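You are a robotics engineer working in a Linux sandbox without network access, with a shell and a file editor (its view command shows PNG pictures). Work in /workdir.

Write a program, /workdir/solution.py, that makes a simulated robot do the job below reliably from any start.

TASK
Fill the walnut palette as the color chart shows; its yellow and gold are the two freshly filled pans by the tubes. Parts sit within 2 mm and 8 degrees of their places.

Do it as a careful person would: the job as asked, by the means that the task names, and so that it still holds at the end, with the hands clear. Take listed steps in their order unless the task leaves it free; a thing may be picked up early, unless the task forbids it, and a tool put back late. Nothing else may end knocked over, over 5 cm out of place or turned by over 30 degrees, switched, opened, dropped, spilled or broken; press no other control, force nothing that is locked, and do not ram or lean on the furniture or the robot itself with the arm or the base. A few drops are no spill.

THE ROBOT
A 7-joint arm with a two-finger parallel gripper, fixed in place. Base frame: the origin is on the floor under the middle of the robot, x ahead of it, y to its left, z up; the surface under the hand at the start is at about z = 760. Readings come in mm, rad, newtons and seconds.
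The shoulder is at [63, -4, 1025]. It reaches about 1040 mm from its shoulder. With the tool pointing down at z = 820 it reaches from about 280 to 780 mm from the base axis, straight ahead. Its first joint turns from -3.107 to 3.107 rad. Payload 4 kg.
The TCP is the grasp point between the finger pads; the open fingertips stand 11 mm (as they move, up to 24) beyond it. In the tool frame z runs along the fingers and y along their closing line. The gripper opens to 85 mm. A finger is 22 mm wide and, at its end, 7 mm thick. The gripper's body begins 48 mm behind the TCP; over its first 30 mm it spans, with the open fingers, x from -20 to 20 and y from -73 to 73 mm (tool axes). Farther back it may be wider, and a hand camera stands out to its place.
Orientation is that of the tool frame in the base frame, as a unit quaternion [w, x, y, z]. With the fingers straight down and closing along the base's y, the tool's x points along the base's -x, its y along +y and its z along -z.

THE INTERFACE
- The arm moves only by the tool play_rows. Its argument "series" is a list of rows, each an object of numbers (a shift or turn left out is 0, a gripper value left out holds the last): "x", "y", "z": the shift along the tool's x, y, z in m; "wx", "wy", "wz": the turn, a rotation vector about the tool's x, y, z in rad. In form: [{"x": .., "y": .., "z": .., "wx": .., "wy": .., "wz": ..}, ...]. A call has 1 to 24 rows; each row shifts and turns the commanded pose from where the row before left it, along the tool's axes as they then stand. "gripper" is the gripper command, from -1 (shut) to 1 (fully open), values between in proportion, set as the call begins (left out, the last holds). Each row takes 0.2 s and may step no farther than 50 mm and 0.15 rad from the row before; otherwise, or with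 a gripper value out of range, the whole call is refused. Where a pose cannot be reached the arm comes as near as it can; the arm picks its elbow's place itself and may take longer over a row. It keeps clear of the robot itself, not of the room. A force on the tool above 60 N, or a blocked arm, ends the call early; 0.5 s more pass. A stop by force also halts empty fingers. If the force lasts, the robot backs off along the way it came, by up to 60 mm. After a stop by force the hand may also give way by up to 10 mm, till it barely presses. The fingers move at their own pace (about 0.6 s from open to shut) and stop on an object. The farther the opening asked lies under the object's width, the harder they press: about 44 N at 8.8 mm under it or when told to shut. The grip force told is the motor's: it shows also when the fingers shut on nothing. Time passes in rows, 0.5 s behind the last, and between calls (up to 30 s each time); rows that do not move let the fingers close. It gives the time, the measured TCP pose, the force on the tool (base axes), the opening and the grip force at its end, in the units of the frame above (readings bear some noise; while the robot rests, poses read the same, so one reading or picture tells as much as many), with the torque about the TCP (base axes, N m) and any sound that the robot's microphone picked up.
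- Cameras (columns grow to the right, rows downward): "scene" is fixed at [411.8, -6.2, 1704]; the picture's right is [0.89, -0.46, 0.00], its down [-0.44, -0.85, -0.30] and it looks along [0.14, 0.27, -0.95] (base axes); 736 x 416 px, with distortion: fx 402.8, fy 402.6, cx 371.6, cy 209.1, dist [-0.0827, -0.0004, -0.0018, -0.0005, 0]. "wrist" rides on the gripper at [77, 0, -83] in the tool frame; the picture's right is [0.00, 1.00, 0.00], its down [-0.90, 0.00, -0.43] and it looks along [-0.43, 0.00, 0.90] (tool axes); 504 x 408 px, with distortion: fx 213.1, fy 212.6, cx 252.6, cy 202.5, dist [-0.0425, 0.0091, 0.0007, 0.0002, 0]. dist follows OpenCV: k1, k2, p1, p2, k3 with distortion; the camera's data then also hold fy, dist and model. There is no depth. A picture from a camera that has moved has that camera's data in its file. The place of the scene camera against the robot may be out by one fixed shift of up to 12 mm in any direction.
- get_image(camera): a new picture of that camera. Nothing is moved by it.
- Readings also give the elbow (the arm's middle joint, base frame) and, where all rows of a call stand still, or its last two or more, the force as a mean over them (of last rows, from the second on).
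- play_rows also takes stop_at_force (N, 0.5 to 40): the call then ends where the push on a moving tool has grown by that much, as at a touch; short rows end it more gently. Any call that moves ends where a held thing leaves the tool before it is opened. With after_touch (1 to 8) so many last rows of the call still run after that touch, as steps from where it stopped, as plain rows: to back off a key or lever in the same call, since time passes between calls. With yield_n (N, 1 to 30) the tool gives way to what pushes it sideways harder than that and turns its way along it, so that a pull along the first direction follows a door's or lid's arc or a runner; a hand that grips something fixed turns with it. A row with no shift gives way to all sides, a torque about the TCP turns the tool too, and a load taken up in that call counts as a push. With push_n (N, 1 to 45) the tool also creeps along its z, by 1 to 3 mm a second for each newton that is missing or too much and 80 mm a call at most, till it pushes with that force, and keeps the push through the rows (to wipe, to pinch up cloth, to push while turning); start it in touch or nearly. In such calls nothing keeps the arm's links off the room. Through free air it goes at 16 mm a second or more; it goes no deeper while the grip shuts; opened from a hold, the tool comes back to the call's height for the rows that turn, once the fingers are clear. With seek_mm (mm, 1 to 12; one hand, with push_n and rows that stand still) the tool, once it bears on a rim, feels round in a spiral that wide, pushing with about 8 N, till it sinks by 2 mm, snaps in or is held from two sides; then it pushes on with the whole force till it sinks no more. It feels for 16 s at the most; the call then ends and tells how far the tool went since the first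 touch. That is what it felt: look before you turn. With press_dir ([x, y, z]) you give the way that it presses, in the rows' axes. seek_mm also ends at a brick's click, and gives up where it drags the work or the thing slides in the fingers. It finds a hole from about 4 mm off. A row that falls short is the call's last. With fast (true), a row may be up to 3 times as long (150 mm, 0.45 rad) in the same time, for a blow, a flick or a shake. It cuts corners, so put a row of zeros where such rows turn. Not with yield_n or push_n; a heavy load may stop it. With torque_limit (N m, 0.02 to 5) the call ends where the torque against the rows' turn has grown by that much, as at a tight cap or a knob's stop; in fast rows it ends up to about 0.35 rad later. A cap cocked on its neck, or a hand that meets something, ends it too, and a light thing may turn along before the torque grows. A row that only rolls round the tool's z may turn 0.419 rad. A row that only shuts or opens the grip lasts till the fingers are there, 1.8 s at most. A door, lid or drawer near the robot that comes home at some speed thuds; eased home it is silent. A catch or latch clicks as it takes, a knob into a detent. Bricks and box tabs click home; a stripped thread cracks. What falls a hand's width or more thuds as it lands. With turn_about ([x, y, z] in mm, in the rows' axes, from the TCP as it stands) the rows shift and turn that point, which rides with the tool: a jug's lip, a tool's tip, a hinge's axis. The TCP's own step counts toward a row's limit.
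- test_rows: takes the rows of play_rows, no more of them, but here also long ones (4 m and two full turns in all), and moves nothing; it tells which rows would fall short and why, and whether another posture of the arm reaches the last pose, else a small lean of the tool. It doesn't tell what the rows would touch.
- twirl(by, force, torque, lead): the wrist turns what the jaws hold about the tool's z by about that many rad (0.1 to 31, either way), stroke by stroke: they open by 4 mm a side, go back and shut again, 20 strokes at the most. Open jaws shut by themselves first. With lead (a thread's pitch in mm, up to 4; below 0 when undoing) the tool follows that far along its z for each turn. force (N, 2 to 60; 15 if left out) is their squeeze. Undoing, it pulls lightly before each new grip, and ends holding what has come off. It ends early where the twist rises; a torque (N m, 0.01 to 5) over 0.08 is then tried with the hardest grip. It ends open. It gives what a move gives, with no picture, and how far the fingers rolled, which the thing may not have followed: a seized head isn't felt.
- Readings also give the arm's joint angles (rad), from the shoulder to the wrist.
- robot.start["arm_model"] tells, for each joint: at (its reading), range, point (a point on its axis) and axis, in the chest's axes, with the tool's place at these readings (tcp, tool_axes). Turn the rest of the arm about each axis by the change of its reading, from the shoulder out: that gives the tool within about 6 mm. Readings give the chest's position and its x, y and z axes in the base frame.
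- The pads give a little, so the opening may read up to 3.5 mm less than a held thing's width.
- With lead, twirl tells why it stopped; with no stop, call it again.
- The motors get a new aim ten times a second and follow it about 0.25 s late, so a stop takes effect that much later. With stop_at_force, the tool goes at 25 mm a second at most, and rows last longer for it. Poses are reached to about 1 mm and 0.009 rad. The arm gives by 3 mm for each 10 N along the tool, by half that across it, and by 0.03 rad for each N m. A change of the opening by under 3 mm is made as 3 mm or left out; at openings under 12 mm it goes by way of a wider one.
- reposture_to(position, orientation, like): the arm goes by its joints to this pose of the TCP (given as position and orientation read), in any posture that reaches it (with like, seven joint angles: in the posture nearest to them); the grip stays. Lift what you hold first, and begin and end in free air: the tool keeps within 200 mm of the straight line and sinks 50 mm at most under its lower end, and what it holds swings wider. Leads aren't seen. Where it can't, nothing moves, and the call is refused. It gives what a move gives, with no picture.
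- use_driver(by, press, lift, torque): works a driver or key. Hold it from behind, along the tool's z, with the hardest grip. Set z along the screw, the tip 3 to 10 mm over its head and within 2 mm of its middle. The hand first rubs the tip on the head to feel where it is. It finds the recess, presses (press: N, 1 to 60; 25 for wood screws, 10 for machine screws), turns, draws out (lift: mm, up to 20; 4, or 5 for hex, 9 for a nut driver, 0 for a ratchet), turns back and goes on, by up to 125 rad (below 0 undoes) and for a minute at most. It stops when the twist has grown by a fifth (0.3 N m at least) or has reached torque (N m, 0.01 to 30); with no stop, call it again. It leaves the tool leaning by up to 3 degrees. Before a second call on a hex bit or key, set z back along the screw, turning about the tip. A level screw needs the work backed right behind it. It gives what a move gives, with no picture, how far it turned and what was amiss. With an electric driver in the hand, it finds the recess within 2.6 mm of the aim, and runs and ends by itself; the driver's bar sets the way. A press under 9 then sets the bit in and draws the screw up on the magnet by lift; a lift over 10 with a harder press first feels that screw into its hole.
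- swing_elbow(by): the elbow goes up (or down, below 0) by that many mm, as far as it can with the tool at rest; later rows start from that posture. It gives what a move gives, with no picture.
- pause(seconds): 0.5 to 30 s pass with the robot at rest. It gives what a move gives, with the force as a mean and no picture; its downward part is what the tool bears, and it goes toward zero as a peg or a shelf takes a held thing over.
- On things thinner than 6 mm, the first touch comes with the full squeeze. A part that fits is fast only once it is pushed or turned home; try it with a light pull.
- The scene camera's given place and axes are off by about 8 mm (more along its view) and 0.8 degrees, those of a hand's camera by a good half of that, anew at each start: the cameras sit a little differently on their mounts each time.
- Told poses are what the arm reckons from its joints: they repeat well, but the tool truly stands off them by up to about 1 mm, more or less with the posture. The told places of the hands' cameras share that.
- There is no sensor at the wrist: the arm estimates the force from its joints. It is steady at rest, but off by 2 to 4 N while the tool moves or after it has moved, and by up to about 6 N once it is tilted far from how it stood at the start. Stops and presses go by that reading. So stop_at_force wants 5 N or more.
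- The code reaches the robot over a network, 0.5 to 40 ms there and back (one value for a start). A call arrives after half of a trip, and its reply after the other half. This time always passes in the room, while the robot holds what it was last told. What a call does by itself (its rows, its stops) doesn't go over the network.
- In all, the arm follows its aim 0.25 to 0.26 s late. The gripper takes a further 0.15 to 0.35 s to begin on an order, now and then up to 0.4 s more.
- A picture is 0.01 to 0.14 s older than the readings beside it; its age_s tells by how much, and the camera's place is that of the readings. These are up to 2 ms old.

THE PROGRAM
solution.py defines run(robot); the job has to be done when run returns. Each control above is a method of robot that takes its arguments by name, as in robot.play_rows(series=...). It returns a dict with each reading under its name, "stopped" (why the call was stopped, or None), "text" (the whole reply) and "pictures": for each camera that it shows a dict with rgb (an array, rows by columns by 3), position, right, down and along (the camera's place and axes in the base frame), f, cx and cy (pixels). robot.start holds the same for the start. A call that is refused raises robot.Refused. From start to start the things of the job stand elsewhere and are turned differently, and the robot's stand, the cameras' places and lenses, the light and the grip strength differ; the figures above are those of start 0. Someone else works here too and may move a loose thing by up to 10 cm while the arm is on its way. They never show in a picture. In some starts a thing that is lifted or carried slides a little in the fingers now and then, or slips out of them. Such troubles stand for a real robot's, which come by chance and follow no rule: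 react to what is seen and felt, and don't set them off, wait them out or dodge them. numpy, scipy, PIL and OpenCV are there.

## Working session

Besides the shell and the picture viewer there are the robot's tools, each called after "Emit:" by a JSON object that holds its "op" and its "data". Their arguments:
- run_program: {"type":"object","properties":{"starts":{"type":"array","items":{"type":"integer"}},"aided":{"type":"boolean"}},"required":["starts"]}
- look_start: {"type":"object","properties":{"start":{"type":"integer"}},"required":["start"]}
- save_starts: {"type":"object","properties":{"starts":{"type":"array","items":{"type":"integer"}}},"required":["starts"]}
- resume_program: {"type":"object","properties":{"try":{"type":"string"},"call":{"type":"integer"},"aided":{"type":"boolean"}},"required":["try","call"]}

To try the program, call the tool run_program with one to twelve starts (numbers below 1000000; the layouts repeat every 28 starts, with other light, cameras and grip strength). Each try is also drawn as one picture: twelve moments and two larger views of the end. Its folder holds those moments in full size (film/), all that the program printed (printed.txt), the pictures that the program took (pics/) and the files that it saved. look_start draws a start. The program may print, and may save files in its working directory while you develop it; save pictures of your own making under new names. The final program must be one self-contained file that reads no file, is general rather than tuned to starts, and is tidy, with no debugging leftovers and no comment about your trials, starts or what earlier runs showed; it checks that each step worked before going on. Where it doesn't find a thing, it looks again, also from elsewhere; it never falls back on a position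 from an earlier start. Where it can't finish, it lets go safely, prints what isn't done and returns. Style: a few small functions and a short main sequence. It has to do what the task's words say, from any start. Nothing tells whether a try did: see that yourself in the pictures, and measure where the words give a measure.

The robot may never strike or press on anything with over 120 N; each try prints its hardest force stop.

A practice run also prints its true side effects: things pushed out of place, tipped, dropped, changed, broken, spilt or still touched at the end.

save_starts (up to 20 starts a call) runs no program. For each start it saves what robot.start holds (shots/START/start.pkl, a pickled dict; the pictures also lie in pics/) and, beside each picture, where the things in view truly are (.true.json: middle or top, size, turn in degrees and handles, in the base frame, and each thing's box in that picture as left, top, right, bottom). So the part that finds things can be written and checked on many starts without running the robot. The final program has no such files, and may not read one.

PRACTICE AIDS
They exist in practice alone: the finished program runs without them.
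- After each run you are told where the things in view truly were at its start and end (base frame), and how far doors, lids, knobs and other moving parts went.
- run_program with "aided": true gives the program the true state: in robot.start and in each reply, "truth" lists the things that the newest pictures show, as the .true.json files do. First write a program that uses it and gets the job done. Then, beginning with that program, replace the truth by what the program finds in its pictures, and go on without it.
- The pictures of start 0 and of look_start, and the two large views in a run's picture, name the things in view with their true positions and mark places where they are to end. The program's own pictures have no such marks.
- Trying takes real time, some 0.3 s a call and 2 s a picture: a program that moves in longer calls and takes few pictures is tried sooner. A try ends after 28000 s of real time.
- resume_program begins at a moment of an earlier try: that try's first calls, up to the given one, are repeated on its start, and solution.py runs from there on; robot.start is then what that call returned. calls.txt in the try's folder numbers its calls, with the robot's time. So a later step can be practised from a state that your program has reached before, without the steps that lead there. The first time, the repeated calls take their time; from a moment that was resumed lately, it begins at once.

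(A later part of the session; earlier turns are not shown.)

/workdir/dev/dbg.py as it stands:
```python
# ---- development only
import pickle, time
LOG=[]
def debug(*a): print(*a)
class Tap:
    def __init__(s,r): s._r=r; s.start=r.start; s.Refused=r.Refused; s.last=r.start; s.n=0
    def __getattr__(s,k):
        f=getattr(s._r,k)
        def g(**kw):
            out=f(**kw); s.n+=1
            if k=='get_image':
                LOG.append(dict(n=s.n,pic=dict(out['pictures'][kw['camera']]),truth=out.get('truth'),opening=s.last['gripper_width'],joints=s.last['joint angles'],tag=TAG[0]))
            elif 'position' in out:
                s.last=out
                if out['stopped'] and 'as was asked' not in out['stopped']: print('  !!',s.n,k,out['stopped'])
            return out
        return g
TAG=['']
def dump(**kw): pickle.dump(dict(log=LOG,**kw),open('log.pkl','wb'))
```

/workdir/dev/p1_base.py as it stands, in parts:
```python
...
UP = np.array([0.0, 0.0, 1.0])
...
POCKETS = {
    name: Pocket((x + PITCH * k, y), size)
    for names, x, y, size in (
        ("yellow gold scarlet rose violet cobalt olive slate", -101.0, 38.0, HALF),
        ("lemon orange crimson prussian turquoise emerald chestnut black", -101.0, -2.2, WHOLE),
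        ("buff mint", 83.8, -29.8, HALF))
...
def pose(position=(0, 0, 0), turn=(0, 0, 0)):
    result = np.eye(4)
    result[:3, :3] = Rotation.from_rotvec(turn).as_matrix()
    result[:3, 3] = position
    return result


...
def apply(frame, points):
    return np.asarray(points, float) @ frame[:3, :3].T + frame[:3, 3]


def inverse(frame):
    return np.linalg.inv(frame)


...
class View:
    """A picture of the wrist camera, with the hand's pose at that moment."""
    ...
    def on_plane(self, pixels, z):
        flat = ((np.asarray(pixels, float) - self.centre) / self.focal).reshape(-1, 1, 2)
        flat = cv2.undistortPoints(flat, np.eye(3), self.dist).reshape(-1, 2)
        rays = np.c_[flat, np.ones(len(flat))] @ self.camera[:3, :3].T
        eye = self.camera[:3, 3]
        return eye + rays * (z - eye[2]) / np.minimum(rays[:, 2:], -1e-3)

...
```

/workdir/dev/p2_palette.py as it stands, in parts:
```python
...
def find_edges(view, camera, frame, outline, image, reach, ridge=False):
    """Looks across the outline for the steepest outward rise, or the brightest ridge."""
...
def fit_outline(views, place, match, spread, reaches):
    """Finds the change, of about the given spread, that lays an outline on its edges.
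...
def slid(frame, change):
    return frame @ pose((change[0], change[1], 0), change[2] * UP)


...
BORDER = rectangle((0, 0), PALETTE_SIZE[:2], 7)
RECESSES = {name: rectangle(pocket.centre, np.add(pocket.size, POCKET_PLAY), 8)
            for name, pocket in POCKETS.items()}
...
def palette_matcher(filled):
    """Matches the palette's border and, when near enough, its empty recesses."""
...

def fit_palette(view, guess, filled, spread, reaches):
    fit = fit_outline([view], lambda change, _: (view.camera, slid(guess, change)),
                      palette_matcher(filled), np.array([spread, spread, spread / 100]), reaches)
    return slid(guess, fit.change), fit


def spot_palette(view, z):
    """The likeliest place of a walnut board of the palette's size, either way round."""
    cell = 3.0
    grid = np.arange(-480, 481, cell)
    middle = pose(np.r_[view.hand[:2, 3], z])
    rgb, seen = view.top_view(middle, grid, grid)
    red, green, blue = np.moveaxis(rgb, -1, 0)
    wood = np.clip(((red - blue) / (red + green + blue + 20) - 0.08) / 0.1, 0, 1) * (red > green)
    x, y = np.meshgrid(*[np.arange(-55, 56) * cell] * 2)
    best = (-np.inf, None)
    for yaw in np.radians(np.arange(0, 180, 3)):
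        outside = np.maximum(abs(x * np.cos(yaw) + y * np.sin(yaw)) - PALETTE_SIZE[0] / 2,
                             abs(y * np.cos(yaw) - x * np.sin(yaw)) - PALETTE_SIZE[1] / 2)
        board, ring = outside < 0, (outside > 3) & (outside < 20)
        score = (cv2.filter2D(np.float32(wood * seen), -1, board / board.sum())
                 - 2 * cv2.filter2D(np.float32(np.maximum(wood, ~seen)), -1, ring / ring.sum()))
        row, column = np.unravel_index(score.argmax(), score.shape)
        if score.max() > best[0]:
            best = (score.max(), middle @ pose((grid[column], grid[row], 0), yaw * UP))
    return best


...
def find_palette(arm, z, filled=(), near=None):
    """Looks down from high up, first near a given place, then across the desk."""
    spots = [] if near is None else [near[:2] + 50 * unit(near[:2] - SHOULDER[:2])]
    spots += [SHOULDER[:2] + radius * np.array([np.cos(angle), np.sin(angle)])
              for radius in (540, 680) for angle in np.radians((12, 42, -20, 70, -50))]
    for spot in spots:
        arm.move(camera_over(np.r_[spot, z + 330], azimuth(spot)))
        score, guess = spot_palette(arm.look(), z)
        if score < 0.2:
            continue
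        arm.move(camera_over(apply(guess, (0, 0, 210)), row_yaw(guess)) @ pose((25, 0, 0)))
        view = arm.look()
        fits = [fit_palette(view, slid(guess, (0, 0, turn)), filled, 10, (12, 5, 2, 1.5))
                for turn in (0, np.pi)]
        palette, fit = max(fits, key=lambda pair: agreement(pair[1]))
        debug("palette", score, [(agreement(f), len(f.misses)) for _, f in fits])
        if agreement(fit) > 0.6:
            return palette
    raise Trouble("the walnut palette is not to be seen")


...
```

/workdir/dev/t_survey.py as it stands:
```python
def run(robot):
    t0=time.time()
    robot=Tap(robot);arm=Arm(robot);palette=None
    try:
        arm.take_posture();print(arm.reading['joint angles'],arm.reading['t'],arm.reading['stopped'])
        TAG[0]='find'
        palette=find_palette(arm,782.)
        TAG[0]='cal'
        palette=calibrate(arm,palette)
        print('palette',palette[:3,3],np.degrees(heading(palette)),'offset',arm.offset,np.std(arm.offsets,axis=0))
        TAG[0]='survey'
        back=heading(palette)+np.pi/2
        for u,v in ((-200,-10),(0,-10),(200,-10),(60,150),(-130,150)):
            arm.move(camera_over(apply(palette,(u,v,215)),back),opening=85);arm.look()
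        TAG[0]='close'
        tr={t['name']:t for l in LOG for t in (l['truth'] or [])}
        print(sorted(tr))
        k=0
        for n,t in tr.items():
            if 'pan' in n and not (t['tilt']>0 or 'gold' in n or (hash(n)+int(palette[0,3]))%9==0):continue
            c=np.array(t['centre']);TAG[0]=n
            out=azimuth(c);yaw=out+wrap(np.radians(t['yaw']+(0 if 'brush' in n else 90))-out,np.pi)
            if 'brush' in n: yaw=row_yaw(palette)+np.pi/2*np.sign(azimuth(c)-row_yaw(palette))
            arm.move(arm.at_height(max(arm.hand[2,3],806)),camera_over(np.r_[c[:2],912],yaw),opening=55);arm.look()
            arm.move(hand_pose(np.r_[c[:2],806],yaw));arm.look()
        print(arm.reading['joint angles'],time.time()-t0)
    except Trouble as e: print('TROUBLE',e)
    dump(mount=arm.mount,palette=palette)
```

```bash
cd /workdir/dev; cat > lib.py <<'EOF'
import glob,pickle,sys,os,time
for f in sorted(glob.glob('/workdir/dev/p[0-9]_*.py')): exec(compile(open(f).read(),f,'exec'))
def debug(*a): pass
np.set_printoptions(suppress=True,linewidth=200,precision=2)
def load(run):
    d=pickle.load(open(f'/workdir/runs/{run}/log.pkl','rb'))
    for l in d['log']: l['view']=View(l['pic'],d['mount'],l['opening'])
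    return d
def save(n,im): cv2.imwrite(n,np.ascontiguousarray(np.clip(im,0,255).astype(np.uint8)[...,::-1]))
def tile(ims,n):
    ims=list(ims)+[np.zeros_like(ims[0])]*(-len(ims)%n)
    return np.vstack([np.hstack(ims[i:i+n]) for i in range(0,len(ims),n)])
EOF
cat > e3.py <<'EOF'
from lib import *
import collections
for run in ('008_start1','008_start4'):
    d=load(run);P=d['palette'];S=collections.defaultdict(list)
    for l in d['log']:
        if l['tag']!='cal':continue
        v=l['view'];eye=apply(inverse(P),v.camera[:3,3])
        for name,o in list(RECESSES.items())+[('border',BORDER)]:
            im=v.rgb[...,0].copy() if name!='border' else v.rgb[...,2]-v.rgb[...,0]
            e=find_edges(v,v.camera,P,o,im,1.2)
            if not len(e.points):continue
            X=apply(inverse(P),v.on_plane(e.pixels,P[2,3]))
            for p,x,s in zip(e.points,X,e.strength):
                n=o.normals[np.argmin(np.linalg.norm(o.points-p,axis=1))]
                a=np.degrees(np.arctan2((p-eye)@n,eye[2]))
                k=(name if name not in POCKETS else str(POCKETS[name].size[0]),'u' if abs(n[0])>.7 else 'v')
                S[k].append((a,(x-p)@n,s))
    for k,a in sorted(S.items()):
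        a=np.array(a);print(k,' | '.join('%d %.2f+-%.2f s%.0f'%(m.sum(),np.median(a[m,1]),a[m,1].std(),np.median(a[m,2])) if m.sum() else '-' for lo,hi in ((-90,-20),(-20,-5),(-5,5),(5,20),(20,90)) for m in [(a[:,0]>lo)&(a[:,0]<=hi)]))
ims=[l['view'].rgb for l in d['log'] if l['tag'] in('find','survey')][:6]
save('/tmp/a.png',cv2.resize(tile(ims,3),None,fx=1.3,fy=1.3))
EOF
python3 e3.py
```

```text
('16.0', 'u') 36 -0.05+-0.44 s9 | 28 0.40+-0.21 s15 | 20 0.48+-0.24 s22 | 32 0.25+-0.35 s25 | 46 -0.05+-0.36 s23
('16.0', 'v') - | 67 -0.35+-0.38 s20 | 16 -0.20+-0.16 s29 | 79 -0.05+-0.33 s35 | 4 0.18+-0.08 s26
('19.0', 'u') 39 -0.50+-0.44 s3 | 39 0.10+-0.39 s13 | 24 0.25+-0.33 s17 | 42 0.10+-0.32 s25 | 51 -0.35+-0.36 s22
('19.0', 'v') - | - | 28 -0.20+-0.36 s28 | 108 -0.05+-0.42 s19 | -
('border', 'u') - | - | - | 30 -0.20+-0.11 s23 | 58 0.10+-0.29 s16
('border', 'v') - | - | - | 35 -0.20+-0.11 s28 | 216 -0.05+-0.21 s17
('brush', 'u') - | 2 0.62+-0.08 s21 | 2 0.70+-0.00 s40 | 2 0.18+-0.08 s38 | 10 0.25+-0.28 s23
('brush', 'v') 17 -0.65+-0.26 s16 | 55 0.10+-0.38 s13 | - | 55 0.40+-0.21 s30 | 17 -0.05+-0.22 s29
('dish', 'u') 8 0.10+-0.44 s7 | 7 0.10+-0.21 s21 | 3 0.25+-0.92 s15 | 7 0.40+-0.40 s24 | 10 0.02+-0.12 s27
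('dish', 'v') 1 -0.05+-0.00 s6 | 4 0.25+-0.06 s15 | 6 0.48+-0.44 s17 | 9 0.10+-0.24 s18 | 4 -0.05+-0.23 s19
('16.0', 'u') 36 -0.20+-0.43 s16 | 28 0.33+-0.29 s25 | 24 0.55+-0.26 s34 | 28 0.25+-0.24 s40 | 44 0.02+-0.34 s38
('16.0', 'v') - | 67 -0.05+-0.24 s30 | 16 -0.35+-0.12 s44 | 78 -0.05+-0.33 s54 | 4 0.03+-0.12 s39
('19.0', 'u') 39 -0.35+-0.50 s8 | 39 0.25+-0.28 s23 | 27 0.40+-0.21 s29 | 39 0.25+-0.26 s44 | 51 -0.20+-0.33 s38
('19.0', 'v') - | - | 16 -0.05+-0.14 s39 | 120 -0.20+-0.45 s34 | -
('border', 'u') - | - | - | 30 -0.20+-0.07 s33 | 60 0.10+-0.26 s23
('border', 'v') - | - | - | 35 -0.05+-0.07 s40 | 210 -0.05+-0.16 s25
('brush', 'u') - | 2 0.32+-0.08 s30 | 2 0.70+-0.00 s65 | 2 0.40+-0.00 s44 | 10 0.10+-0.34 s38
('brush', 'v') 17 -0.05+-0.21 s24 | 55 0.25+-0.35 s21 | - | 55 0.25+-0.13 s47 | 17 -0.05+-0.10 s46
('dish', 'u') 8 0.18+-0.50 s16 | 7 -0.05+-0.11 s26 | 3 0.40+-0.35 s29 | 7 0.55+-0.31 s36 | 10 0.25+-0.21 s48
('dish', 'v') 1 -0.05+-0.00 s16 | 4 0.03+-0.12 s25 | 6 0.55+-0.51 s24 | 8 -0.12+-0.43 s25 | 5 -0.20+-0.22 s39
```

View /tmp/a.png

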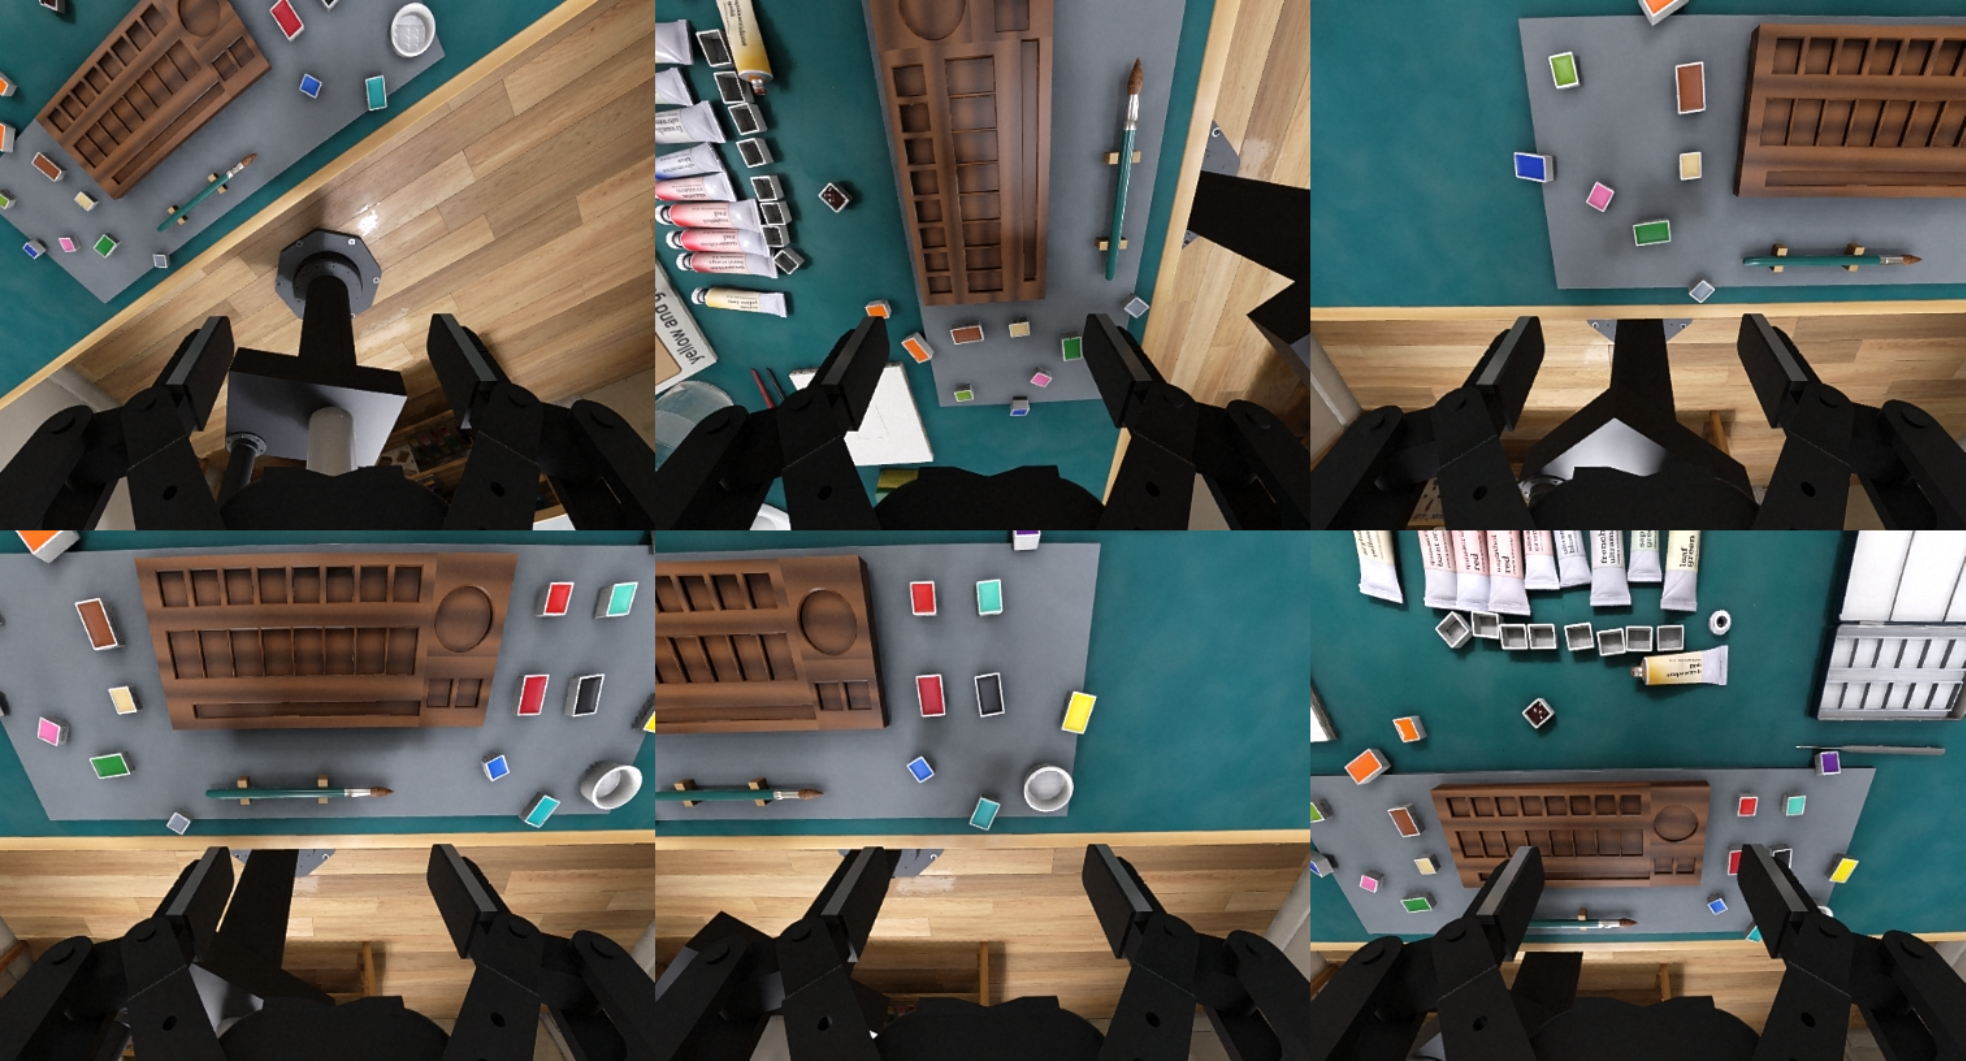

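```bash
cd /workdir/dev; python3 - <<'EOF'
s=open('p2_palette.py').read()
old=s[s.index('def fit_palette'):s.index('def spot_palette')]
new='''def fit_palette(view, guess, filled, spread, reaches):
    """The palette's pose near the guess; a slight tilt is put down to the camera."""
    fit = fit_outline([view], lambda c, _: (view.camera, slid(guess, c) @ pose(c[3] * UP, (*c[4:], 0))),
                      palette_matcher(filled), spread * np.array([1, 1, 0.01, 0.5, 0.002, 0.002]),
                      reaches)
    return slid(guess, fit.change), fit


'''
s=s.replace(old,new)
s=s.replace("for radius in (540, 680)","for radius in (600, 720)")
s=s.replace("@ pose((25, 0, 0)))","@ pose((60, 0, 0)))")
open('p2_palette.py','w').write(s)
s=open('t_survey.py').read()
s=s.replace("((-200,-10),(0,-10),(200,-10),(60,150),(-130,150))","((-200,20),(0,20),(200,20),(110,160),(-130,160))").replace("(u,v,215)","(u,v,225)")
open('t_survey.py','w').write(s)
EOF
cat p1_base.py p2_palette.py dbg.py t_survey.py > ../solution.py
```

```text
(no output)
```

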